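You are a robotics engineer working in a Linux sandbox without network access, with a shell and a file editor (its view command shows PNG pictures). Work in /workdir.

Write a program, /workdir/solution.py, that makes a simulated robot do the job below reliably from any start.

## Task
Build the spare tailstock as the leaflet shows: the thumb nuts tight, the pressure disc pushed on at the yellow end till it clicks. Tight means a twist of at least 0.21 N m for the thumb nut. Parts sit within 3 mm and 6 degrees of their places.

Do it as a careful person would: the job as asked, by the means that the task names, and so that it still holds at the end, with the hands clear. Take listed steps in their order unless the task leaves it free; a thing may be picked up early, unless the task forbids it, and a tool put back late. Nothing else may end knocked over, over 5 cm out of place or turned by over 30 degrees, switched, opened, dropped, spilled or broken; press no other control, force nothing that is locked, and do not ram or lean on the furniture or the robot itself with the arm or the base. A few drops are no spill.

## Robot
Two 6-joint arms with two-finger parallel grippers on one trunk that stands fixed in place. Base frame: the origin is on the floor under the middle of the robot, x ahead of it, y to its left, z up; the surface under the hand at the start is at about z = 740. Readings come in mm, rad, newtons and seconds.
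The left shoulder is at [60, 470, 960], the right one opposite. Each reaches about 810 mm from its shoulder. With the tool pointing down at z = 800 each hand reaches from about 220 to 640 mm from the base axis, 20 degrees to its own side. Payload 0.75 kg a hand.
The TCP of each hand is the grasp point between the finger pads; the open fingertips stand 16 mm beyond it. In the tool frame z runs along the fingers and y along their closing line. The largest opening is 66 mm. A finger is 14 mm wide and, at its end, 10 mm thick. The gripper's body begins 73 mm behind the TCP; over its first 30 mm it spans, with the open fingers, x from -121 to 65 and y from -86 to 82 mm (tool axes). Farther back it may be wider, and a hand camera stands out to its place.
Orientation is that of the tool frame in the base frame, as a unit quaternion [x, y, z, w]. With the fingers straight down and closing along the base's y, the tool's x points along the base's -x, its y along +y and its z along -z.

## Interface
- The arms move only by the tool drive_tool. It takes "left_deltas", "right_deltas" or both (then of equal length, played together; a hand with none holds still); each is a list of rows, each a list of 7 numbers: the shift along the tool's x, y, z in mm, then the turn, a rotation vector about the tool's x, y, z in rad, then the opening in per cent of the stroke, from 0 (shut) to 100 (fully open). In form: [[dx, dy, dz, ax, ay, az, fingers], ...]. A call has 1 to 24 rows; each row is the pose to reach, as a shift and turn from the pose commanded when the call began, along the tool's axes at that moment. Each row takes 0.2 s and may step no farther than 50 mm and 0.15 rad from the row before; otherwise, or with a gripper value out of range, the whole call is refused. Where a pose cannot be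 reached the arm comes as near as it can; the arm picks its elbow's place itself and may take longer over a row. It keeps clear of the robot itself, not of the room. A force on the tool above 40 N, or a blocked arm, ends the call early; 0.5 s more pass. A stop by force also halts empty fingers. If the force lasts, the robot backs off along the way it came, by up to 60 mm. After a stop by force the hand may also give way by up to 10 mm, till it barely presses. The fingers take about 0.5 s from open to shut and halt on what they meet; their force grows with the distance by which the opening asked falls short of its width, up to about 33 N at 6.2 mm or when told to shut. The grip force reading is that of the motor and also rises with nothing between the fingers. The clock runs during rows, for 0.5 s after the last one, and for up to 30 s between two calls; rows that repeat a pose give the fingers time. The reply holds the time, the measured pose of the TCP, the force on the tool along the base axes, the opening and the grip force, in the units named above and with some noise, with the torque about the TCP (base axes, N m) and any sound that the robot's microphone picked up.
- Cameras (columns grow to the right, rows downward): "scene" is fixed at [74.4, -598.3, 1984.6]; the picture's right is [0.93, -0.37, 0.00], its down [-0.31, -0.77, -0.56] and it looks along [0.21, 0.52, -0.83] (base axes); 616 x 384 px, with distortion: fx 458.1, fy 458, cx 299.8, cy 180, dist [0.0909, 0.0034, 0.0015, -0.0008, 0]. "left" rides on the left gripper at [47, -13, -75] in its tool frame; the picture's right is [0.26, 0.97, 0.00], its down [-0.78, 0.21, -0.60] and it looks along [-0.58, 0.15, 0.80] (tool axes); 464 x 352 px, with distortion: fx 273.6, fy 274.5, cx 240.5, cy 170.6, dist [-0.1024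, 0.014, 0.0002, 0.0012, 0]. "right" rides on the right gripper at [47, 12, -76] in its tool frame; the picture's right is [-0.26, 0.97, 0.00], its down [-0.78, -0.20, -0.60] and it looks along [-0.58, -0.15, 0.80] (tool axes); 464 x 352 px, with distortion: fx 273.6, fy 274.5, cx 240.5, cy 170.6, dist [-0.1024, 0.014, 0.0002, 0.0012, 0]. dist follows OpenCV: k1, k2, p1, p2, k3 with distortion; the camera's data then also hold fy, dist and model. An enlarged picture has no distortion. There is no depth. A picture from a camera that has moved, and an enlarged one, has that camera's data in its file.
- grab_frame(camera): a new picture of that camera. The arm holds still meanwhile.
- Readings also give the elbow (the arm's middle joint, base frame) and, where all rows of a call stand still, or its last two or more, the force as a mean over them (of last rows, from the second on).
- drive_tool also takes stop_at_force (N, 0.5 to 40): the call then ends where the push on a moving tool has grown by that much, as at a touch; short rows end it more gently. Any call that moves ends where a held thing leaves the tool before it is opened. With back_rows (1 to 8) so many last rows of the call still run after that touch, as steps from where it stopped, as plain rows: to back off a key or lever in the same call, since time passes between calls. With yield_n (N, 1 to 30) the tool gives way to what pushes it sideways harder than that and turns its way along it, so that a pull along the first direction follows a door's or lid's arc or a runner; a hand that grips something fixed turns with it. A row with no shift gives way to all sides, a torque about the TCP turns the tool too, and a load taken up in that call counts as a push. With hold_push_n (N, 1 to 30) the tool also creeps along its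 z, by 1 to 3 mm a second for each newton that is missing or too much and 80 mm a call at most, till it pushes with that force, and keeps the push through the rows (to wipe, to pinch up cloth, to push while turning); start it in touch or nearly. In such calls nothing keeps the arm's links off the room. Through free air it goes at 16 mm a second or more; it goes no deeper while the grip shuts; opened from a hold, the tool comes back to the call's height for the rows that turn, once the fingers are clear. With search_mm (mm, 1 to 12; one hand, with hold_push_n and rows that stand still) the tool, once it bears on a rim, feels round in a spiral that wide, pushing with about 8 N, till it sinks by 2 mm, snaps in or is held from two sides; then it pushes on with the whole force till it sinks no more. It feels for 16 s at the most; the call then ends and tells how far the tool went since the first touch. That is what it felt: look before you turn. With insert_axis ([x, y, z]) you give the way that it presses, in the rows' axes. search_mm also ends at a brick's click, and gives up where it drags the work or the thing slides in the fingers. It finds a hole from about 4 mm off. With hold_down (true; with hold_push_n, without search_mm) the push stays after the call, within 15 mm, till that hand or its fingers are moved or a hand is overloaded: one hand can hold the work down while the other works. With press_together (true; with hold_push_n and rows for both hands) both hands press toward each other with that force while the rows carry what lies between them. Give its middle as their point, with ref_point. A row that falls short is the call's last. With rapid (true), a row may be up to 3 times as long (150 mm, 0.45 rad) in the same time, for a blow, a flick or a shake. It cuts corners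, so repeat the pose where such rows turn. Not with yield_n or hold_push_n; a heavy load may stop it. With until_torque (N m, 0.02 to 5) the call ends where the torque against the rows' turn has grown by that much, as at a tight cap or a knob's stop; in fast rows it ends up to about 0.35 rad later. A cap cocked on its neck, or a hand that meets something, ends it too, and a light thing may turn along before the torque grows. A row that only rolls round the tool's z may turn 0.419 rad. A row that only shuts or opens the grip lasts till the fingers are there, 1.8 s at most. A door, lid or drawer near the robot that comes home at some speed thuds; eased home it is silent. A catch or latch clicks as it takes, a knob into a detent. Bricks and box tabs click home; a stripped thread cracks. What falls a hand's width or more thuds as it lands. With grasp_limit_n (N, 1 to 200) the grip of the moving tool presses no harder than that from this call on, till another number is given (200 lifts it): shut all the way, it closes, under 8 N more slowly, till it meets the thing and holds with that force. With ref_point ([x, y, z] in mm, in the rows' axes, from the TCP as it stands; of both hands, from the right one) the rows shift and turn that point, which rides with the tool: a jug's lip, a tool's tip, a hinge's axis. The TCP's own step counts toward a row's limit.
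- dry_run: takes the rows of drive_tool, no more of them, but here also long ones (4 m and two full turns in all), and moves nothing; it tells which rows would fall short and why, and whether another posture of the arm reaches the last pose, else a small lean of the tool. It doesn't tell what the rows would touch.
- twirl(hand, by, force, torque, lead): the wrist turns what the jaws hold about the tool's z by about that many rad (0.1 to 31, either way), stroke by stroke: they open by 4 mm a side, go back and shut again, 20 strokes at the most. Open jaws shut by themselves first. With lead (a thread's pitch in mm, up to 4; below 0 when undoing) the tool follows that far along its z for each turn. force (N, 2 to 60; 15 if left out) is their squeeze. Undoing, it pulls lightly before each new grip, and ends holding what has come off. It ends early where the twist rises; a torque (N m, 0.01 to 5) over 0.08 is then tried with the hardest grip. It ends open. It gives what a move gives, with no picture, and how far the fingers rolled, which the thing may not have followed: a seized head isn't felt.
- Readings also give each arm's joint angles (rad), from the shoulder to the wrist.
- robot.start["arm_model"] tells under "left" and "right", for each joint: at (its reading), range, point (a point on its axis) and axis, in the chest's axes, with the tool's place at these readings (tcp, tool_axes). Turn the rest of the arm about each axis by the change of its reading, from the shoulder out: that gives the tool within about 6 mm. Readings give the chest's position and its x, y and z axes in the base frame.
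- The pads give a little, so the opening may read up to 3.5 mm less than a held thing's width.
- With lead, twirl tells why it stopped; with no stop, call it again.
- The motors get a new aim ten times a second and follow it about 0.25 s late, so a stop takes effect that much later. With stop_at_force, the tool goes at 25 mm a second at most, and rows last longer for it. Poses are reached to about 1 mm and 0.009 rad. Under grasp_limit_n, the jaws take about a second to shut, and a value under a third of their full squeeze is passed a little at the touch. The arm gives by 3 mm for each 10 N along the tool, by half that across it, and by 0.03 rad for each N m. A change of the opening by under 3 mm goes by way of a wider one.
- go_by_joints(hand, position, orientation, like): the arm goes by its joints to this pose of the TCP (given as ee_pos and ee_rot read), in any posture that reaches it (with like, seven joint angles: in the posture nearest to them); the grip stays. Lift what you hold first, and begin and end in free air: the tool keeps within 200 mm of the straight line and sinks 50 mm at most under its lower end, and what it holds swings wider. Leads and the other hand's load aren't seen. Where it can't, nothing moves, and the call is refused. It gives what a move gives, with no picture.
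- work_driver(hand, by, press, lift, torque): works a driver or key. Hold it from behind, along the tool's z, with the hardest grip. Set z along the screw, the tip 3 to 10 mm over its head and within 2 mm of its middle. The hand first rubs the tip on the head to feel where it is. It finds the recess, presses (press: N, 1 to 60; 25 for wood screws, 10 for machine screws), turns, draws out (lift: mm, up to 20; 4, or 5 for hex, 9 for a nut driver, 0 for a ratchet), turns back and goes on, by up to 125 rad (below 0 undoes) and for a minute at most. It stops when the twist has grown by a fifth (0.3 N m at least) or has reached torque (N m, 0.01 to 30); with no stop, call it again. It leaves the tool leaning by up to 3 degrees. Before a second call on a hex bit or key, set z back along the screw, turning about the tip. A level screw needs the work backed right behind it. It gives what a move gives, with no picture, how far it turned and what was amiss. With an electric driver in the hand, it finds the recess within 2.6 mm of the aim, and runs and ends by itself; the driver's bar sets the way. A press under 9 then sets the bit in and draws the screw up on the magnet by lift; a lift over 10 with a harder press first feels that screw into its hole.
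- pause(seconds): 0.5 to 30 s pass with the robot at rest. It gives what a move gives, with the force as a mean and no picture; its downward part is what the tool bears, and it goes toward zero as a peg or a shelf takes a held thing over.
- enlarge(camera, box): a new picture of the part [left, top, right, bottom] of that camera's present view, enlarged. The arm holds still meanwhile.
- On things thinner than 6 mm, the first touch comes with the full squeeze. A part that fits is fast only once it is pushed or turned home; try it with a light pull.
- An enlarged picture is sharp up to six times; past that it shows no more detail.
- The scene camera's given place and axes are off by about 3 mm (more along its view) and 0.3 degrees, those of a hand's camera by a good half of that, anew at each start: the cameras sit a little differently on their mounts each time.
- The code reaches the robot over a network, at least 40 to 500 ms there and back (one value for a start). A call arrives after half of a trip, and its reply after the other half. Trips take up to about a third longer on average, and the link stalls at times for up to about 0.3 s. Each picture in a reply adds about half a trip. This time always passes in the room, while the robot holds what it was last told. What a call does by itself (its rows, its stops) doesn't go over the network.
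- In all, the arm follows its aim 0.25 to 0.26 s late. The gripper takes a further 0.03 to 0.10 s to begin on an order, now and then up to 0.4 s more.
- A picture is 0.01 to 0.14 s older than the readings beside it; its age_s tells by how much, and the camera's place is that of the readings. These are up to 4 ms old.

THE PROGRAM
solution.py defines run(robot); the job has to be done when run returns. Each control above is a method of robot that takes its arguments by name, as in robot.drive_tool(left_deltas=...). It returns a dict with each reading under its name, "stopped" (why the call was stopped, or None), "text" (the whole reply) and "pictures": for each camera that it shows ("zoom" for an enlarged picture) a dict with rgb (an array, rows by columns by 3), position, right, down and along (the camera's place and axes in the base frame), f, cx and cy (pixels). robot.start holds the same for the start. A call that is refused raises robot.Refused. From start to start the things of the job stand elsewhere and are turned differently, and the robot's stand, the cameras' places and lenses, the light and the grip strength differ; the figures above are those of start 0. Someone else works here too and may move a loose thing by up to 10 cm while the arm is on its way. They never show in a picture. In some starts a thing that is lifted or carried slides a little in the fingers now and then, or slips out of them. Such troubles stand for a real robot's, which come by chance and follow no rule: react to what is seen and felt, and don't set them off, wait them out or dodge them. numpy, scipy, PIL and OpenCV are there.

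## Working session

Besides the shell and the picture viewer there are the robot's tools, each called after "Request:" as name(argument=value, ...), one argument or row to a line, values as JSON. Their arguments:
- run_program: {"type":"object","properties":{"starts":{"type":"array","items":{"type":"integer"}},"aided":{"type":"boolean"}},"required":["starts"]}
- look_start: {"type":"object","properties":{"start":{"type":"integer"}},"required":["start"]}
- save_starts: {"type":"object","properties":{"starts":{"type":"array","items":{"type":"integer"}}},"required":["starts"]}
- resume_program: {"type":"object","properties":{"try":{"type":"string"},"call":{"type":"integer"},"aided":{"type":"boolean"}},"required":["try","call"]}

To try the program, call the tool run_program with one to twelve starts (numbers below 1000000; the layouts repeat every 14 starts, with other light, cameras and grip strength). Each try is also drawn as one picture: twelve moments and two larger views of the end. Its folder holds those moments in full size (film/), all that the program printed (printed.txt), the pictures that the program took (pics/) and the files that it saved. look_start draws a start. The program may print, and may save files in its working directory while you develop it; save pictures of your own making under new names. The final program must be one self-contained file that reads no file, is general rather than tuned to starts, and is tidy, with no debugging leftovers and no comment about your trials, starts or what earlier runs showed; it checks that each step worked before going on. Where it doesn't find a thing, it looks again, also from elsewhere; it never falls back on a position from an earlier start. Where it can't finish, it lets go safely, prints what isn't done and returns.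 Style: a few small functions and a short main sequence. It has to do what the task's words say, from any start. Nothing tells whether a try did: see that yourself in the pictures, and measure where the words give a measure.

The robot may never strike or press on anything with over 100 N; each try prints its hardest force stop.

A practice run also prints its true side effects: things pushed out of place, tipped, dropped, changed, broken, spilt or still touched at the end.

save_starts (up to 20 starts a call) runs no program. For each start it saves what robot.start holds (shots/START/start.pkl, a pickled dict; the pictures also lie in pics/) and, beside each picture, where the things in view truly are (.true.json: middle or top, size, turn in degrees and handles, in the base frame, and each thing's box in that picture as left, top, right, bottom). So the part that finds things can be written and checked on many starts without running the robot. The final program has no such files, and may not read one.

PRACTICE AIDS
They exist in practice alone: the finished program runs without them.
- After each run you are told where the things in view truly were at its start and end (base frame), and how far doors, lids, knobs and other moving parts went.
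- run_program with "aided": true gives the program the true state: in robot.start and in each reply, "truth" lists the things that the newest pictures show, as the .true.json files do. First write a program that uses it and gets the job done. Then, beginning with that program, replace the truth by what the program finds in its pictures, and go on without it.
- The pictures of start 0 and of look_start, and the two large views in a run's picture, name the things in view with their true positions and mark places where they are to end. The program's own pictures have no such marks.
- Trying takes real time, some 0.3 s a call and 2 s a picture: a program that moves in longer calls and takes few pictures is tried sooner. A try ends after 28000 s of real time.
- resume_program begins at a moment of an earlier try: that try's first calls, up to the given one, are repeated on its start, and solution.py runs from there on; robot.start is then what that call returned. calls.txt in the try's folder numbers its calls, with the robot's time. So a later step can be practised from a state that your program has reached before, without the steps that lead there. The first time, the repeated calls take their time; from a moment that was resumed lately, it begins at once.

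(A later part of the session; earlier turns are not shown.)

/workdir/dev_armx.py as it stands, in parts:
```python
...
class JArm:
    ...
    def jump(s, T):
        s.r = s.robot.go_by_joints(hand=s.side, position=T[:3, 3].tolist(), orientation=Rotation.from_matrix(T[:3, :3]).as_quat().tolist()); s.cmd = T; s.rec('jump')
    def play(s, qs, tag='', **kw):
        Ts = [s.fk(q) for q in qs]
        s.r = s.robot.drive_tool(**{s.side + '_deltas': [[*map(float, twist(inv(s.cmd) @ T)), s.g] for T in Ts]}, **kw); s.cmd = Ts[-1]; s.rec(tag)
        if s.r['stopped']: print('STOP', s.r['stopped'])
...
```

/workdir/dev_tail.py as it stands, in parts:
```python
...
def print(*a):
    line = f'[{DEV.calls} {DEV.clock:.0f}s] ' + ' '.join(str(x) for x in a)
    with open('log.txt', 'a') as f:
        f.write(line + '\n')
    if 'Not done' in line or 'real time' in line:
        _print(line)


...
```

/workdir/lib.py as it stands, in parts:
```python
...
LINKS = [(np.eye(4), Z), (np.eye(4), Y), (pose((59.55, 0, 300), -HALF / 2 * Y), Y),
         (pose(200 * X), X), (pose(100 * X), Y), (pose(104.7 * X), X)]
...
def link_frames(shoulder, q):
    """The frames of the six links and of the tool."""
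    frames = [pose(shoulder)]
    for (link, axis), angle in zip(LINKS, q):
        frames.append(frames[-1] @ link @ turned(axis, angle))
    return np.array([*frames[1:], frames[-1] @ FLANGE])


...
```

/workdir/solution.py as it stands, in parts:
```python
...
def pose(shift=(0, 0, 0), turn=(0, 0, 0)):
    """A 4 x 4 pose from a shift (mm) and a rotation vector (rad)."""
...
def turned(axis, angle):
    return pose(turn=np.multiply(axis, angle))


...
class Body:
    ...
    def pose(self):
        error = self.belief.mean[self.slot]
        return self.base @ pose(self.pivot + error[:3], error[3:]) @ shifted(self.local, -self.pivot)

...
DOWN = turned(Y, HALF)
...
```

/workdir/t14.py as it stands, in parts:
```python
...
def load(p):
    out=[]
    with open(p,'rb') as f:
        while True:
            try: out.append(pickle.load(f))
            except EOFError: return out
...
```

```bash
cd /workdir; for r in 003_start4 004_start3 005_start3 008_start24 009_start12 010_start8; do echo "== $r"; wc -l runs/$r/solution.py runs/$r/calls.txt | head -2; ls runs/$r | head -12 | tr '\n' ' '; echo; done; tail -40 runs/009_start12/solution.py; head -30 runs/009_start12/printed.txt | cut -c1-200
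```

```text
== 003_start4
  28 runs/003_start4/solution.py
  10 runs/003_start4/calls.txt
calls.txt film film.png pics printed.txt solution.py 
== 004_start3
  85 runs/004_start3/solution.py
  59 runs/004_start3/calls.txt
calls.txt film film.png pics printed.txt solution.py 
== 005_start3
 103 runs/005_start3/solution.py
 193 runs/005_start3/calls.txt
calls.txt film film.png log.pkl pics printed.txt solution.py 
== 008_start24
  114 runs/008_start24/solution.py
  224 runs/008_start24/calls.txt
calls.txt film film.png log.pkl pics printed.txt solution.py 
== 009_start12
  183 runs/009_start12/solution.py
  126 runs/009_start12/calls.txt
calls.txt film film.png log.pkl pics printed.txt solution.py 
== 010_start8
  210 runs/010_start8/solution.py
    1 runs/010_start8/calls.txt
calls.txt film film.png log.pkl pics printed.txt solution.py 
    q1 = np.arctan2(w[1], w[0])
    M = (inv(turned(Z, q1) @ turned(Y, a1 + g - np.pi / 2)) @ T @ turned(Y, -np.pi / 2))
    return np.array([q1, a1 - KINK, g + KINK, np.arctan2(M[1, 0], -M[2, 0]), np.arccos(M[0, 0]), np.arctan2(M[0, 1], M[0, 2])])
DOWN = turned(Y, np.pi)
LOG = []
class JArm:
    def __init__(s, robot, side):
        s.robot, s.side, s.g = robot, side, 100; s.S = np.array([60, 470 if side == 'left' else -470, 960.]); s.r = robot.start
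    def q(s):
        q = s.r[s.side + '_joint angles']; m = -1 if s.side == 'left' else 1
        return np.array([m * q[0], q[1], q[3], m * q[4], q[5], m * q[6]])
    def fk(s, q): return chain(s.S, q)[0]
    def rec(s, tag):
        LOG.append(dict(tag=tag, side=s.side, q=s.q(), cmd=ik(s.S, s.cmd), r={k: v for k, v in s.r.items() if k not in ('pictures', 'text', 'truth')}))
    def jump(s, T):
        s.r = s.robot.go_by_joints(hand=s.side, position=T[:3, 3].tolist(), orientation=Rotation.from_matrix(T[:3, :3]).as_quat().tolist()); s.cmd = T; s.rec('jump')
    def play(s, qs, tag='', **kw):
        Ts = [s.fk(q) for q in qs]
        s.r = s.robot.drive_tool(**{s.side + '_deltas': [[*map(float, twist(inv(s.cmd) @ T)), s.g] for T in Ts]}, **kw); s.cmd = Ts[-1]; s.rec(tag)
        if s.r['stopped']: print('STOP', s.r['stopped'])
    def pause(s, t=.5, tag='pause'): s.r = s.robot.pause(seconds=t); s.rec(tag)
def run(robot):
    rng = np.random.default_rng(0)
    try:
        for side, P in (('left', (445, 150, 900)), ('right', (330, -350, 900))):
            A = JArm(robot, side)
            T = pose(P) @ DOWN; A.jump(T); q0 = ik(A.S, T); print(A.r['text'])
            for _ in range(6): A.pause(.5, 'creep')
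            A.pause(5, 'creep')
            for k in list(range(1, 11)) + list(range(9, -11, -1)) + list(range(-9, 1)):
                A.play([q0 + k * np.array([.003, .006, -.006, .004, .004, .004])], 'ramp')
            for _ in range(4): A.pause(.5, 'creep2')
            F = np.array([.006, .022, -.02, .008, .012, .008])
            for n, rep in ((8, 1), (8, 2)):
                for t in range(5):
                    q = q0 + rng.normal(size=6) * .015
                    A.play([q + F * a * (-1) ** k for k, a in enumerate(np.linspace(1.5, .4, n)) for _ in range(rep)] + [q], f'dither{rep}')
            A.jump(pose((300, 470 if side == 'left' else -470, 1000)) @ DOWN)
    finally:
        pickle.dump(LOG, open('log.pkl', 'wb'))
clock: 1.5
left_ee_pos: [441.0, 154.3, 892.9]
left_ee_rot: [0.002, 1.0, 0.007, -0.01]
left_wrist_force: [-12.1, 10.8, -1.4]
left_moment: [0.18, 0.35, 0.0]
left_gripper_width: 66.2
left_finger_force: 0.1
left_joint angles: [0.691, 0.571, 0.0, 1.295, 0.002, 1.3, 0.686]
left_elbow: [224.4, 338.4, 1180.3]
right_ee_pos: [353.7, -4.9, 982.3]
right_ee_rot: [-0.001, 1.0, -0.008, -0.005]
right_wrist_force: [2.8, 4.8, 2.8]
right_moment: [0.05, -0.06, -0.03]
right_gripper_width: 66.2
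right_finger_force: 0.1
right_joint angles: [1.009, 0.824, 0.0, 0.539, 0.0, 1.798, 1.005]
right_elbow: [200.6, -249.0, 1121.0]
chest position: [0.4, 0.9, 959.3]
chest axes: [[1.0, 0.0, 0.0], [0.0, 1.0, 0.0], [0.0, 0.0, 1.0]]
clock: 95.7
left_ee_pos: [301.3, 469.5, 994.3]
left_ee_rot: [0.0, 1.0, 0.002, -0.009]
left_wrist_force: [10.1, -1.7, 0.8]
left_moment: [0.02, -0.2, 0.01]
left_gripper_width: 66.2
left_finger_force: 0.1
left_joint angles: [0.003, -0.351, 0.0, 2.147, -0.003, 1.365, 0.003]
left_elbow: [13.1, 471.9, 1259.6]
right_ee_pos: [327.1, -349.0, 892.7]
right_ee_rot: [0.0, 1.0, -0.005, -0.012]
```

```bash
cd /workdir; tail -32 runs/010_start8/solution.py; head -50 runs/010_start8/printed.txt | cut -c1-160; grep -n "TEXT\|STOP" runs/015_start0/log.txt | head -10 | cut -c1-300
```

```text
def frame(x, z, p):
    z = unit(z); x = unit(x - (x @ z) * z); T = np.eye(4); T[:3] = np.c_[x, np.cross(z, x), z, p]; return T
def run(robot):
    try:
        sc = robot.start['pictures']['scene']
        R = JArm(robot, 'right'); R.jump(pose((250, -700, 1000)) @ DOWN)
        A = JArm(robot, 'left')
        for side in ('left',):
            P = np.array([520, 380, 960.]); v = unit(P - sc['position'])
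            z = np.array([1, -.3, 0.]); z = unit(z - (z @ v) * v)
            for roll in (0, np.pi / 2, np.pi / 4, -np.pi / 2):
                T = frame(-v, z, P) @ turned(Z, roll); A.jump(T); q = ik(A.S, T)
                for g in (100, 43, 0) if roll == 0 else (43,):
                    A.g = g; A.play([q] * 4)
                    c = A.fk(A.q()) @ [0, 0, -70, 1]
                    zoom(robot, A, 'scene', sc, c[:3], 420, f'roll{roll:.1f} g{g}')
                    c = A.fk(A.q()) @ [0, 0, -30, 1]
                    zoom(robot, A, 'scene', sc, c[:3], 150, f'roll{roll:.1f} g{g}')
        A.g = 100
        disc = np.array([590, 120, 777.])
        for yaw, pitch, d in ((-.6, .5, 170), (-.6, .9, 190), (0, .8, 190), (-1.2, .9, 200)):
            Rt = turned(Z, yaw) @ DOWN @ turned(Y, -pitch)
            ray = unit(np.array([-.28, .06, 1.]))
            T = pose(disc - Rt[:3, :3] @ (ray * d + [47, -13, -75.])) @ Rt
            print(T[:3, 3], norm(T[:3, 3] - HAND * T[:3, 2] - A.S))
            try: A.jump(T)
            except robot.Refused as e: print(e); continue
            A.play([ik(A.S, T)] * 2)
            p = shot(robot, A, 'left', 'disc'); zoom(robot, A, 'left', p, disc, 130, 'disc')
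        zoom(robot, A, 'scene', sc, disc, 100, 'disc')
    finally:
        pickle.dump(PICS, open('log.pkl', 'wb'))
Traceback (most recent call last):
  File "solution.py", line 190, in run
    T = frame(-v, z, P) @ turned(Z, roll); A.jump(T); q = ik(A.S, T)
                                           ~~~~~~^^^
  File "solution.py", line 159, in jump
    s.r = s.robot.go_by_joints(hand=s.side, position=T[:3, 3].tolist(), orientation=Rotation.from_matrix(T[:3, :3]).as_quat().tolist()); s.cmd = T; s.rec('jump'
          ~~~~~~~~~~~~~~~~~~~~^^^^^^^^^^^^^^^^^^^^^^^^^^^^^^^^^^^^^^^^^^^^^^^^^^^^^^^^^^^^^^^^^^^^^^^^^^^^^^^^^^^^^^^^^^^^^^^^^^^^^^^^^
Refused: it found no way there; nothing moved
162:[134 274s] TEXT drive_tool ['the left tool went since the first touch: [-2.0, 0.3, -0.6]']
197:[160 320s] TEXT drive_tool ['left hand out of reach, approached as far as the arm can: row 22 (row 22: joint 2 at its end (1 is at the shoulder); short by 19.0 mm and 0.122 rad)']
203:[163 323s] TEXT drive_tool ['left hand out of reach, approached as far as the arm can: row 6 (row 6: joint 2 at its end (1 is at the shoulder); short by 10.0 mm and 0.017 rad)']
205:[164 324s] TEXT drive_tool ['left hand out of reach, approached as far as the arm can: row 3 (row 3: joint 2 at its end (1 is at the shoulder); short by 36.0 mm and 0.122 rad)']
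206:[165 326s] STOPPED drive_tool stopped in row 6 (left hand): the force on the tool passed its limit at 40 N (the readings are from after the stop); the commanded pose is now the measured one
207:[165 326s] TEXT drive_tool ['stops so far: 1, the hardest at 40 N', 'stopped in row 6 (left hand): the force on the tool passed its limit at 40 N (the readings are from after the stop); the commanded pose is now the measured one']
213:[167 327s] TEXT drive_tool ['left hand out of reach, approached as far as the arm can: row 1 (row 1: joint 2 at its end (1 is at the shoulder); short by 9.0 mm and 0.017 rad)', 'stops so far: 1, the hardest at 40 N']
214:[168 330s] TEXT drive_tool ['left hand out of reach, approached as far as the arm can: row 11 (row 11: joint 2 at its end (1 is at the shoulder); short by 4.0 mm and 0.017 rad)', 'the left forearm leant on something, up to 10 N', 'stops so far: 1, the hardest at 40 N']
215:[169 332s] TEXT drive_tool ['the left forearm leant on something, up to 27 N', 'stops so far: 1, the hardest at 40 N']
217:[170 333s] TEXT drive_tool ['left hand out of reach, approached as far as the arm can: row 1 (row 1: joint 2 at its end (1 is at the shoulder); short by 13.0 mm and 0.017 rad)', 'the left forearm leant on something, up to 8 N', 'stops so far: 1, the hardest at 40 N']
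```

```bash
cd /workdir; n=$(grep -n "^def run(robot)" runs/009_start12/solution.py | cut -d: -f1); head -$((n-1)) runs/009_start12/solution.py > explib2.py
cat explib2.py - > solution.py <<'E'
def run(robot):
    rng = np.random.default_rng(0)
    try:
        for side, P in (('left', (445, 150, 880)), ('left', (300, 330, 860))):
            A = JArm(robot, side)
            T = pose(P) @ DOWN; A.jump(T); tag = str(P[0])
            Q = lambda dz, dx=0, dy=0: ik(A.S, pose((dx, dy, dz)) @ T)
            for _ in range(14):
                A.play([Q(25)] * 2, 'up' + tag)
                A.play([Q(z) for z in (18, 12, 6, 0, 0)], 'down' + tag)
            for _ in range(8):
                A.play([Q(0)], 'still' + tag)
            for _ in range(2):
                A.play([Q(30)] * 2, 'up2' + tag)
                for z in range(27, -1, -3):
                    A.play([Q(z)], 'step' + tag)
            for _ in range(8):
                A.play([Q(z) for z in (25, 25, 25, 18, 12, 6, 0, 0)], 'cycle' + tag)
            for _ in range(6):
                A.play([ik(A.S, T @ turned(Z, a)) for a in (.13, .26, .39, .26, .13, 0)] + [Q(z) for z in (25, 25, 25, 18, 12, 6, 0, 0)], 'roll' + tag)
            for g in (60, 100, 30, 100):
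                A.g = g
                A.play([Q(z) for z in (25, 25, 25, 18, 12, 6, 0, 0)], 'grip' + tag)
    finally:
        pickle.dump(LOG, open('log.pkl', 'wb'))
E
python3 -c "import solution"
```

```text
(no output)
```

Request:
run_program(
  starts=[12],
)

```text
start 12: the program ran to its end; ended at 241 s after 154 calls; force stops 0; side effects: none; picture: runs/016_start12/film.png
truly, at the start (base frame, mm): 
truly, at the end (base frame, mm):
```

```bash
cd /workdir; cat > t15.py <<'E'
import pickle,sys,numpy as np
L=pickle.load(open(sys.argv[1]+'/log.pkl','rb'))
f=lambda v:' '.join('%4d'%round(x) for x in v)
tags=[]
for l in L:
    if l['tag'] not in tags: tags.append(l['tag'])
for t in tags:
    rows=[1e3*(l['q']-l['cmd']) for l in L if l['tag']==t]
    print(t)
    for j in range(6): print('   j%d'%(j+1),f(np.array(rows)[:,j]))
E
python3 t15.py runs/016_start12 | grep -v "^up2" | head -120
```

```text
jump
   j1    2   -6
   j2    2   30
   j3   19   -7
   j4   -2    0
   j5    2   10
   j6    4   -3
up445
   j1    0    0   -3   -2   -2   -2   -2   -2    0    0    0    0   -2   -2
   j2   35   35   35   35   36   38   38   38   38   38   38   38   38   38
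   j3   19   -2    5    7    9   12   12    9   23   18    5   14   18    4
   j4   -2   -2   -2    0    0    0    0    0    0    0    0    0    0    0
   j5   -5    7    1    0    0   -2   -2   -2   -7   -4    0   -2   -4    5
   j6    0    0   -3   -3   -3   -3   -3   -3   -3   -2   -2   -2   -2   -2
down445
   j1    0    0   -3   -2   -2   -2   -2   -2    0    0    0   -2   -2   -2
   j2    8    8    8    9   11   11   11   11   11   11   11   11   11   11
   j3   -3   -5   -3  -12  -10   -8  -12   -7   -8  -12  -10   -7   -3   -3
   j4   -2   -2    0    0    0    0    0    0    0    0    0    0    0    0
   j5    7    9    7   13    9    7   13    9   11   13   11    9    9    7
   j6    0    0   -3   -3   -3   -3   -3   -3   -3   -2   -2   -2   -2   -2
still445
   j1   -2   -2   -2   -2   -2    0    0    0
   j2   11   11   11   11   11   11   11   11
   j3   -1   -1   -1    0    0    0    0    2
   j4    0    0    0    0    0    0    0    0
   j5    7    7    7    6    6    6    6    6
   j6   -2   -2   -2   -2   -2   -2   -2   -2
   j1    0    0
   j2   41   41
   j3   28   12
   j4    0    0
   j5   -9    1
   j6   -2   -2
step445
   j1    0    0    0    0    0    0    0    0    0    0    0    0    0    0    0    0    0    0    0    0
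   j2   37   34   31   28   25   22   19   15   12    9   38   34   31   28   25   22   19   15   12    8
   j3   18   13    5    0   -5   -8   -3   -6  -10  -10    4   -1   -3   -7  -10   -3    0   -1   -3   -5
   j4    0    0    0    0    0    0    0    0    0    0    0    0    0    0    0    0    0    0    0    0
   j5    1    8    7    8    9   10    6    9   10   11    9   11    7   10   11    9    8    7    8    7
   j6   -2   -2   -2   -2   -2   -2   -2   -2   -2   -2   -2   -2   -2   -2   -2   -2   -2   -2   -2   -2
cycle445
   j1    0    0   -2   -2   -2   -2    0   -2
   j2    8    8    9   11   11   11   11   11
   j3   -1   -5   -8  -14  -10   -1   -8   -5
   j4    0    0    0    0    0    0    0    0
   j5    6    7   11   13   13    6   11    9
   j6   -2   -2   -2   -2   -2   -2   -2   -2
roll445
   j1   -2    0    0    0    0   -2
   j2   11   11   11   11   11   11
   j3    0   -1   -3   -8    2    2
   j4    0    0    2   -2    0    3
   j5    6    9    7    7    0    4
   j6    0    2    4    4    7    0
grip445
   j1   -2   -3    0    0
   j2   11   11   11   11
   j3    5   -1   -3  -10
   j4    0    2   -2    0
   j5    4    9    4   11
   j6    0    0    5    5
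up300
   j1   -4   -1   -3   -4    3    3   -1    1   -3   -3   -3   -3   -1   -1
   j2   26   26   26   21   26   30   24   21   23   23   30   26   23   24
   j3   20   18   11   18   16   11   20   11   18   16    9   16   18   11
   j4    0    0    0    0    2    2    2    2    2    2    2    2    2    2
   j5   -7   -9    0   -3   -7   -5   -7    5   -3   -2   -2   -7   -5    2
   j6   -3    1    1   -1    4    4    1    3    1    1    1    1    1    1
down300
   j1   -1   -1   -3    3    3   -3    1   -1   -3   -3   -1   -1   -1   -3
   j2    0    0   -3   -2   -3    2   -3   -7    4    2    0   -5    0   -2
   j3   -4   -4   -6    1   -4   -4   -4    1   -6   -6   -4    1   -4   -2
   j4    0    0    0    2    2    0    2    2    2    2    2    2    2    2
   j5   10    5   10    2    9    5    9    7    4    5    4    5    7    5
   j6    1    1    1    3    4    1    3    3    1    1    1    1    1    1
still300
   j1   -3   -3   -3   -3   -3   -3   -3   -3
   j2   -2   -2   -2    0    0    0    0    0
   j3    0    0    1    1    1    1    3    3
   j4    2    2    2    2    2    2    2    2
   j5    5    4    4    4    4    4    4    4
   j6    1    1    1    1    1    1    1    1
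   j1   -3   -1
   j2   25   35
   j3   16   -4
   j4    2    2
   j5   -5    5
   j6    1    1
step300
   j1   -3   -3   -3   -4   -4   -3   -1   -1   -1   -1   -1   -1   -1   -3   -3   -3   -3   -3   -1   -1
   j2   18   11    5    0    0    0    4    4   -1    0   28   21   15    8    4    0   -1    2    1   -2
   j3    9   -3   -9  -14  -18  -23  -25  -26  -24  -25  -10  -15  -19  -23  -21  -23  -18  -19  -19  -18
   j4    2    2    2    2    2    2    2    2    2    2    2    2    2    2    2    2    2    2    2    2
   j5    5   13   22   27   22   26   24   26   28   24   17   20   22   20   19   24   21   19   19   21
   j6    1    1    1    1    1    1    1    1    1    1    1    1    1    1    1    1    1    1    1    1
cycle300
   j1   -1    3    4    1   -4   -8   -1   -1
   j2   -7   -5   -5   -3   -3   -5    2   -3
   j3  -18  -21  -21  -16  -18  -16  -21  -16
   j4    2    2    2    2    2    2    2    2
   j5   24   28   28   19   23   23   21   21
   j6    3    3    6    4   -1   -3    1    1
roll300
   j1   -3   -3    1    1    1    1
   j2    0   -2   -3    0   -3   -5
   j3  -27  -23  -23  -21  -14  -18
   j4    2    2    2    2    2    2
   j5   31   30   28   23   17   21
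   j6   -3   -1    6    3    1    3
grip300
   j1    1    1   -1    1
   j2    0    2    2    4
   j3  -21  -18  -20  -20
   j4    2    2    2    2
   j5   21   17   23   21
   j6    3    3    3    4
```

```bash
cd /workdir; cat > t16.py <<'E'
import pickle,sys,numpy as np
from lib import *
L=pickle.load(open(sys.argv[1]+'/log.pkl','rb'))
f=lambda v,k='%4d':' '.join(k%(round(x) if 'd' in k else x) for x in v)
print(L[5]['r'].keys())
def tau(l):
    s=l['side']; sh=np.array([60,470*(1 if s=='left' else -1),960])
    fr=link_frames(sh,l['q']); axes=np.array([a[:3,:3]@ax for a,(_,ax) in zip(fr,LINKS)])
    F=np.array(l['r'][s+'_wrist_force']); M=np.array(l['r'][s+'_moment'])
    return np.cross(axes,fr[-1][:3,3]-fr[:6,:3,3])@F/1000+axes@M
for l in L: l['tau']=tau(l)
for t in sys.argv[2:]:
    R=[l for l in L if l['tag'] in t.split(',')]
    print(t)
    for j in (0,1,2,4):
        print('   e%d'%(j+1),f([1e3*(l['q']-l['cmd'])[j] for l in R],'%5d'))
        print('   t%d'%(j+1),f([l['tau'][j] for l in R],'%5.2f'))
E
python3 t16.py runs/016_start12 step445 up445 down445 step300 down300 cycle300 still300
```

```text
dict_keys(['stopped', 'clock', 'left_ee_pos', 'left_ee_rot', 'left_wrist_force', 'left_moment', 'left_gripper_width', 'left_finger_force', 'left_joint angles', 'left_elbow', 'right_ee_pos', 'right_ee_rot', 'right_wrist_force', 'right_moment', 'right_gripper_width', 'right_finger_force', 'right_joint angles', 'right_elbow', "left joints allow a turn about the tool's z of", 'chest position', 'chest axes'])
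step445
   e1     0     0     0     0     0     0     0     0     0     0     0     0     0     0     0     0     0     0     0     0
   t1  0.33 -0.14 -0.37 -0.02 -0.20 -0.39  0.54 -0.03 -0.15 -0.01  0.07 -0.16 -0.00 -0.36  0.20 -0.18 -0.19  0.09  0.32 -0.19
   e2    37    34    31    28    25    22    19    15    12     9    38    34    31    28    25    22    19    15    12     8
   t2  2.87  2.56  0.57 -0.06 -0.73 -1.52 -2.44 -2.38 -3.03 -2.57  1.50  0.25 -1.71 -1.94 -2.16 -1.69 -2.12 -1.58 -2.26 -2.62
   e3    18    13     5     0    -5    -8    -3    -6   -10   -10     4    -1    -3    -7   -10    -3     0    -1    -3    -5
   t3  2.09  2.72 -0.15 -0.74 -1.19 -1.75 -3.50 -3.36 -3.29 -2.60 -0.19 -2.29 -4.75 -4.47 -3.99 -3.56 -3.74 -3.08 -3.18 -2.72
   e5     1     8     7     8     9    10     6     9    10    11     9    11     7    10    11     9     8     7     8     7
   t5  0.37  1.25 -0.15 -0.34 -0.39 -0.47 -1.47 -1.33 -1.00 -0.67 -0.74 -1.75 -2.82 -2.48 -1.98 -1.84 -1.80 -1.49 -1.27 -0.72
up445
   e1     0     0    -3    -2    -2    -2    -2    -2     0     0     0     0    -2    -2
   t1  0.69 -0.02  0.19 -0.09 -0.06  0.44 -0.15 -0.46 -0.13 -0.03 -0.27  0.45  0.36  0.38
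   e2    35    35    35    35    36    38    38    38    38    38    38    38    38    38
   t2  3.26  2.72  2.87  3.18  3.59  3.44  3.18  3.78  3.33  3.44  3.33  3.28  3.42  3.30
   e3    19    -2     5     7     9    12    12     9    23    18     5    14    18     4
   t3  3.63  4.21  3.90  4.43  4.15  3.75  3.56  4.05  2.93  3.26  4.22  3.51  3.12  3.43
   e5    -5     7     1     0     0    -2    -2    -2    -7    -4     0    -2    -4     5
   t5  1.15  1.88  1.55  1.83  1.42  1.19  1.12  1.25  0.55  0.75  1.61  1.05  0.66  0.95
down445
   e1     0     0    -3    -2    -2    -2    -2    -2     0     0     0    -2    -2    -2
   t1  0.17 -0.07  0.10 -0.05  0.31 -0.05 -0.36  0.64 -0.12  0.12 -0.17  0.06  0.06 -0.20
   e2     8     8     8     9    11    11    11    11    11    11    11    11    11    11
   t2 -2.97 -2.66 -2.70 -2.60 -2.78 -2.93 -2.49 -2.59 -2.63 -2.82 -2.81 -2.45 -2.23 -2.67
   e3    -3    -5    -3   -12   -10    -8   -12    -7    -8   -12   -10    -7    -3    -3
   t3 -2.77 -2.65 -2.25 -2.45 -2.70 -2.75 -2.73 -3.04 -2.59 -2.72 -2.91 -2.38 -3.16 -3.12
   e5     7     9     7    13     9     7    13     9    11    13    11     9     9     7
   t5 -0.60 -0.66 -0.31 -0.53 -0.63 -0.60 -0.79 -0.99 -0.62 -0.66 -0.80 -0.53 -1.27 -1.03
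step300
   e1    -3    -3    -3    -4    -4    -3    -1    -1    -1    -1    -1    -1    -1    -3    -3    -3    -3    -3    -1    -1
   t1 -0.02  0.06  0.07  0.30 -0.19 -0.25 -0.33  0.01  0.21 -0.06 -0.22  0.07 -0.01  0.23 -0.05  0.24  0.26 -0.01 -0.48  0.08
   e2    18    11     5     0     0     0     4     4    -1     0    28    21    15     8     4     0    -1     2     1    -2
   t2  0.96  1.37  0.84 -0.14 -0.94 -1.42 -1.47 -1.81 -1.38 -1.42  1.25  0.36 -0.66 -1.45 -1.60 -1.73 -1.62 -1.60 -1.70 -1.93
   e3     9    -3    -9   -14   -18   -23   -25   -26   -24   -25   -10   -15   -19   -23   -21   -23   -18   -19   -19   -18
   t3 -0.16  3.58  3.05  1.32 -0.65 -1.58 -1.93 -2.38 -1.54 -1.99  0.67 -0.30 -2.45 -2.63 -2.04 -2.26 -1.96 -2.09 -2.22 -2.73
   e5     5    13    22    27    22    26    24    26    28    24    17    20    22    20    19    24    21    19    19    21
   t5 -0.32  1.20  1.81  1.32  0.44  0.10 -0.14 -0.20  0.12 -0.20  0.03 -0.06 -0.84 -0.54 -0.08 -0.17 -0.04 -0.12 -0.20 -0.42
down300
   e1    -1    -1    -3     3     3    -3     1    -1    -3    -3    -1    -1    -1    -3
   t1 -0.12 -0.05 -0.03 -0.12 -0.18  0.08 -0.12 -0.09 -0.04 -0.00 -0.13 -0.31  0.28 -0.09
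   e2     0     0    -3    -2    -3     2    -3    -7     4     2     0    -5     0    -2
   t2 -1.72 -1.65 -1.52 -1.71 -1.63 -1.92 -1.64 -1.86 -1.75 -1.60 -1.89 -1.78 -1.57 -1.70
   e3    -4    -4    -6     1    -4    -4    -4     1    -6    -6    -4     1    -4    -2
   t3 -2.04 -1.94 -1.97 -1.91 -2.06 -2.60 -2.56 -2.16 -2.23 -2.02 -2.42 -2.30 -2.04 -2.09
   e5    10     5    10     2     9     5     9     7     4     5     4     5     7     5
   t5 -0.06 -0.03 -0.11 -0.01 -0.14 -0.35 -0.44 -0.09 -0.19 -0.15 -0.27 -0.22 -0.14 -0.14
cycle300
   e1    -1     3     4     1    -4    -8    -1    -1
   t1  0.05 -0.02  0.07  0.25  0.38  0.13 -0.00  0.06
   e2    -7    -5    -5    -3    -3    -5     2    -3
   t2 -1.41 -1.68 -1.44 -1.60 -1.81 -1.56 -1.66 -1.44
   e3   -18   -21   -21   -16   -18   -16   -21   -16
   t3 -1.87 -2.34 -1.78 -2.31 -2.20 -1.67 -2.25 -1.89
   e5    24    28    28    19    23    23    21    21
   t5 -0.13 -0.26 -0.03 -0.30 -0.11  0.05 -0.23 -0.10
still300
   e1    -3    -3    -3    -3    -3    -3    -3    -3
   t1  0.25 -0.35 -0.00  0.06 -0.11  0.03 -0.25 -0.22
   e2    -2    -2    -2     0     0     0     0     0
   t2 -1.62 -1.33 -1.16 -1.03 -1.18 -0.80 -0.89 -0.76
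   e3     0     0     1     1     1     1     3     3
   t3 -1.74 -1.61 -1.31 -1.25 -1.22 -0.72 -1.05 -0.43
   e5     5     4     4     4     4     4     4     4
   t5  0.05  0.00  0.09  0.01  0.11  0.21  0.05  0.31
```

```bash
cd /workdir; sed -i "s/if k not in ('pictures', 'text', 'truth')/if k not in ('pictures', 'truth')/" explib2.py
cat explib2.py - > solution.py <<'E'
def run(robot):
    rng = np.random.default_rng(0)
    try:
        for side, P in (('left', (300, 330, 860)), ('left', (400, 180, 880))):
            A = JArm(robot, side)
            T = pose(P) @ DOWN; A.jump(T); tag = str(P[0])
            Q = lambda dz, dx=0, dy=0: ik(A.S, pose((dx, dy, dz)) @ T)
            def probe():
                for _ in range(2):
                    A.play([Q(z) for z in (30, 30, 30, 20, 10, 0, 0)], 'probe' + tag)
            probe()
            for rep in range(3):
                for n, step in ((1, 3), (3, 3), (1, 1)):
                    A.play([Q(30)] * 2, 'up' + tag)
                    for k in range(1, 7):
                        A.play([Q(30 - k * step)] * n, 'step' + tag)
                    probe()
                for k in range(8):
                    A.play([Q(*rng.normal(size=3) * 4)] * 2, 'rand' + tag)
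                probe()
    finally:
        pickle.dump(LOG, open('log.pkl', 'wb'))
E
python3 -c "import solution"
```

```text
(no output)
```

Request:
run_program(
  starts=[12,26,40],
)

```text
start 12: the program ran to its end; ended at 308 s after 228 calls; force stops 0; side effects: none; picture: runs/017_start12/film.png
truly, at the start (base frame, mm): 
truly, at the end (base frame, mm):

start 26: the program ran to its end; ended at 277 s after 228 calls; force stops 0; side effects: none; picture: runs/017_start26/film.png
truly, at the start (base frame, mm): 
truly, at the end (base frame, mm):

start 40: the program ran to its end; ended at 302 s after 228 calls; force stops 0; side effects: none; picture: runs/017_start40/film.png
truly, at the start (base frame, mm): 
truly, at the end (base frame, mm):
```

```bash
cd /workdir; for r in runs/017_*; do echo $r; python3 t16.py $r probe300 probe400 | grep -v " t\| e1\|dict"; done; ls -la --time-style=full-iso runs/017_*/log.pkl
```

```text
runs/017_start12
probe300
   e2    -5     0     2    -3     4    -2    -2    -3     0    -2     2     0    -3   -10     5     0     4     4     0    -5    -9    -5     0    -5    -2    -2
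   e3     1     0    -9    -4   -25   -23   -23   -25   -21   -25   -25   -27   -21   -18   -30   -28   -30   -28   -23   -23   -20   -20   -25   -23   -21   -25
   e5     5     2    10     7    23    26    26    30    23    30    24    28    28    30    28    30    28    28    23    31    30    26    28    30    26    28
probe400
   e2     9    10    14    14    12    12     9     7    12    10    12    14    14    16    10    10    12    10     9    10    10    12    10    10     9     7
   e3   -27   -26   -34   -31   -27   -31   -27   -22   -26   -26   -36   -33   -31   -34   -27   -29   -36   -27   -29   -29   -27   -31   -29   -31   -31   -26
   e5    28    23    28    25    23    28    26    26    25    23    32    28    25    28    25    28    32    26    26    26    25    25    26    30    30    26
runs/017_start26
probe300
   e2    -2     0     2    -3     2     0     2     0     0    -2     2     0     0     2     0    -2    -2     0     0    -2     2     2     0     0    -2    -2
   e3    -4    -6    -4    -2   -23   -20   -23   -23   -20   -20   -23   -25   -21   -27   -23   -21   -21   -21   -25   -25   -28   -28   -25   -23   -25   -23
   e5     7     7     5     7    24    23    23    24    23    23    23    26    23    26    24    24    24    24    26    28    28    28    26    26    30    26
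probe400
   e2    10    10     7     9     9    10    10     9     9     9    10    12    12    12     7    10    12    12    10    10    14    12    10    12    10     9
   e3   -29   -27   -27   -29   -29   -31   -31   -31   -29   -31   -31   -31   -33   -33   -27   -31   -29   -31   -29   -31   -34   -31   -29   -31   -27   -26
   e5    26    26    28    28    26    26    28    28    28    30    28    28    28    28    26    28    26    28    26    28    30    26    26    26    25    25
runs/017_start40
probe300
   e2    -5    -5     2    -3    -3     0    -7     0     4     0    -3    -2    -9    -5    -3    -5    -2     0    -5     0    -2    -2    -3    -3    -5    -5
   e3     1     1    -2     0     0     7     0    -4    -4     3     1    -2     1     3    -2     0     1    -4   -20   -27   -25   -20   -20   -25   -20   -23
   e5     4     2    -2     4     4    -9     5     2     0    -3     0     2     7     0     5     5    -2     2    23    24    24    19    21    28    23    26
probe400
   e2     9     9     5    10     7     7     9     9     3     7     9     9     3     7     7     7     9     7     5     7     7     9     5    10    10    10
   e3   -31   -22   -19   -29   -26   -26   -31   -31   -22   -29   -24   -26   -19   -22   -22   -26   -24   -22   -19   -24   -26   -27   -22   -24   -27   -20
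   e5    26    23    18    23    23    26    26    26    23    26    19    21    19    21    19    23    19    21    19    23    23    25    21    18    23    18
-rw-r--r-- 1 agent agent 462351 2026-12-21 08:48:08.051289969 +0000 runs/017_start12/log.pkl
-rw-r--r-- 1 agent agent 463000 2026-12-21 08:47:56.415289969 +0000 runs/017_start26/log.pkl
-rw-r--r-- 1 agent agent 462880 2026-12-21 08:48:02.119289969 +0000 runs/017_start40/log.pkl
```

```bash
cd /workdir; cat > t17.py <<'E'
import pickle,sys,numpy as np
L=pickle.load(open(sys.argv[1]+'/log.pkl','rb'))
f=lambda v,k='%4d':' '.join(k%(round(x) if 'd' in k else x) for x in v)
for i in range(int(sys.argv[2]),int(sys.argv[3])):
    l=L[i]; r=l['r']; s=l['side']
    extra=[x for x in r['text'].split('\n') if x and not x.startswith(('left_', 'right_', 'clock', 'chest', 'left joints allow', 'right joints allow'))]
    print(i,'%-9s'%l['tag'],'%6.1f'%r['clock'],f(1e3*(l['q']-l['cmd'])),'F',f(r[s+'_wrist_force'],'%5.1f'),'M',f(r[s+'_moment'],'%5.2f'),r[s+'_ee_pos'],extra)
E
python3 t17.py runs/017_start12 2 22; echo; python3 t17.py runs/017_start26 11 21; echo;  python3 t17.py runs/017_start40 75 86
```

```text
2 probe300     5.9    1    0    0   -2    2    6 F   3.8  -1.4   6.3 M  0.20  0.34  0.00 [300.5, 331.9, 860.0] []
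3 up300        7.1    1   30   10   -2   -3    6 F  -1.8   1.2  -8.8 M -0.19 -0.36 -0.03 [296.6, 332.7, 879.2] []
4 step300      8.0    1   23    4   -2    5    6 F  -0.5   0.0  -3.4 M  0.20  0.32 -0.03 [295.6, 332.6, 879.5] []
5 step300      8.9    1   16   -1   -2    6    6 F   2.6  -1.0   0.6 M  0.21  0.31 -0.06 [298.0, 331.0, 880.3] []
6 step300      9.8    1   10   -2   -2    3    6 F   5.3  -2.9   3.5 M  0.23  0.36 -0.01 [299.2, 329.7, 879.1] []
7 step300     10.8    1    3   -3   -2    6    6 F   2.6  -2.4   6.6 M  0.24  0.32 -0.01 [301.4, 330.4, 877.4] []
8 step300     11.7    1    2   -7   -2    7    6 F   2.5  -1.8   7.1 M  0.19  0.31 -0.01 [300.3, 329.5, 875.4] []
9 step300     12.7   -1    2   -4   -2    3    4 F   3.1  -1.3   6.6 M  0.18  0.31 -0.08 [299.3, 329.7, 871.4] []
10 probe300    14.9   -1    2   -9   -2   10    4 F   3.9  -0.7   6.1 M  0.23  0.32 -0.07 [301.9, 329.0, 861.5] []
11 probe300    17.0   -1   -3   -4   -2    7    3 F   2.8  -0.7   6.3 M  0.22  0.34 -0.01 [298.6, 328.5, 861.1] []
12 up300       18.1    4   28   16   -2   -7    6 F  -2.0   0.5  -9.5 M -0.17 -0.29 -0.01 [294.6, 333.0, 878.6] []
13 step300     19.4    4   21    9   -2    5    8 F   0.3   0.2  -2.5 M  0.21  0.32  0.04 [295.0, 334.2, 879.6] []
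14 step300     21.8    6   13   -8   -2   18    8 F  -4.6   3.1  -4.7 M -0.16 -0.36 -0.02 [298.8, 331.6, 882.6] []
15 step300     23.1    6    7  -14   -2   25    8 F  -5.1   3.4   2.1 M  0.19  0.33  0.02 [300.6, 330.7, 882.8] []
16 step300     24.4    4    3  -19   -2   25    8 F  -1.0   1.6   4.3 M  0.18  0.31 -0.03 [302.5, 330.3, 881.4] []
17 step300     25.7    4    2  -23   -2   26    8 F   0.7   0.3   4.8 M  0.21  0.33 -0.07 [303.4, 329.7, 880.9] []
18 step300     27.1    3    2  -25   -2   26    8 F   1.5  -1.2   6.5 M  0.22  0.33  0.00 [305.3, 329.0, 877.1] []
19 probe300    29.2    4    4  -25   -2   23    8 F   2.1  -2.2   6.9 M  0.18  0.30 -0.03 [304.9, 327.8, 864.2] []
20 probe300    31.3    3   -2  -23   -2   26    8 F   2.6  -0.9   5.6 M  0.21  0.31 -0.02 [303.0, 328.6, 865.6] []
21 up300       32.5    1   35   -9   -2   11    6 F  -2.4   1.1  -8.9 M -0.17 -0.30 -0.02 [299.4, 330.2, 882.5] []

11 probe300    15.5    1   -3   -2   -2    7    3 F   2.4  -1.5   6.5 M  0.15  0.32  0.04 [299.3, 330.4, 861.2] []
12 up300       16.5    1   25   14   -2   -3    3 F  -1.3   1.4  -9.8 M -0.19 -0.32  0.00 [294.7, 334.5, 879.5] []
13 step300     17.9    1   18    9   -2    9    3 F  -0.5   0.1  -3.7 M  0.18  0.34  0.00 [295.1, 334.2, 879.9] []
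14 step300     20.0    1   11   -5   -2   13    3 F  -6.7   3.2  -4.9 M -0.21 -0.31  0.03 [298.8, 331.7, 882.9] []
15 step300     21.2    3    5  -11   -2   22    3 F  -6.8   2.9   1.3 M  0.21  0.32  0.02 [299.0, 330.6, 882.7] []
16 step300     22.4    1    3  -16   -2   22    3 F  -3.2   2.3   3.9 M  0.18  0.28  0.01 [302.0, 327.9, 880.7] []
17 step300     23.6    1    4  -20   -2   21    3 F  -0.1   0.7   4.3 M  0.18  0.32  0.00 [303.2, 328.2, 877.1] []
18 step300     24.8    1    2  -23   -2   24    3 F   2.2  -1.3   6.8 M  0.20  0.33  0.02 [303.3, 328.7, 877.3] []
19 probe300    26.8    1    2  -23   -2   24    3 F   2.8  -2.7   5.6 M  0.19  0.29  0.00 [304.2, 327.6, 864.2] []
20 probe300    28.8    1    0  -20   -2   23    3 F   1.8  -0.9   6.3 M  0.16  0.33 -0.02 [303.3, 328.1, 865.0] []

75 probe300    99.8    6   -2    1    0   -2    8 F   2.1  -1.5   6.4 M  0.21  0.36 -0.02 [300.2, 331.1, 860.6] []
76 probe300   102.0    3    0   -4    0    2    6 F   2.9  -1.2   5.8 M  0.21  0.35 -0.06 [300.1, 330.0, 860.8] []
77 up300      103.1    3   23   17    0   -5    6 F  -0.9   0.9 -10.2 M -0.23 -0.37 -0.02 [294.5, 333.3, 879.4] []
78 step300    104.0    3   16   11    0    7    6 F  -3.4   1.9  -3.5 M  0.18  0.35 -0.02 [294.9, 333.0, 879.9] []
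79 step300    105.8    3    9   -5    0   13    6 F  -6.4   4.4  -4.7 M -0.18 -0.30 -0.04 [300.5, 331.5, 882.9] []
80 step300    106.8    3    3  -11    0   24    6 F  -7.4   5.0   0.3 M  0.18  0.38  0.00 [301.0, 331.2, 883.2] []
81 step300    107.7    3    0  -16    0   24    6 F  -1.8   1.3   4.8 M  0.16  0.35  0.00 [301.7, 329.6, 881.8] []
82 step300    108.8    3   -3  -20    0   22    6 F   2.0  -1.6   5.7 M  0.16  0.36 -0.02 [303.5, 328.6, 880.7] []
83 step300    109.7    3   -5  -19    0   26    6 F   2.7  -1.2   6.7 M  0.17  0.30 -0.01 [303.6, 330.2, 878.7] []
84 probe300   111.8   -1   -5  -20    0   23    3 F   3.3  -0.5   6.0 M  0.19  0.34 -0.01 [302.1, 327.8, 866.1] []
85 probe300   113.9   -1    0  -27    0   24    3 F   2.8  -1.4   6.1 M  0.17  0.34  0.00 [303.4, 327.0, 866.5] []
```

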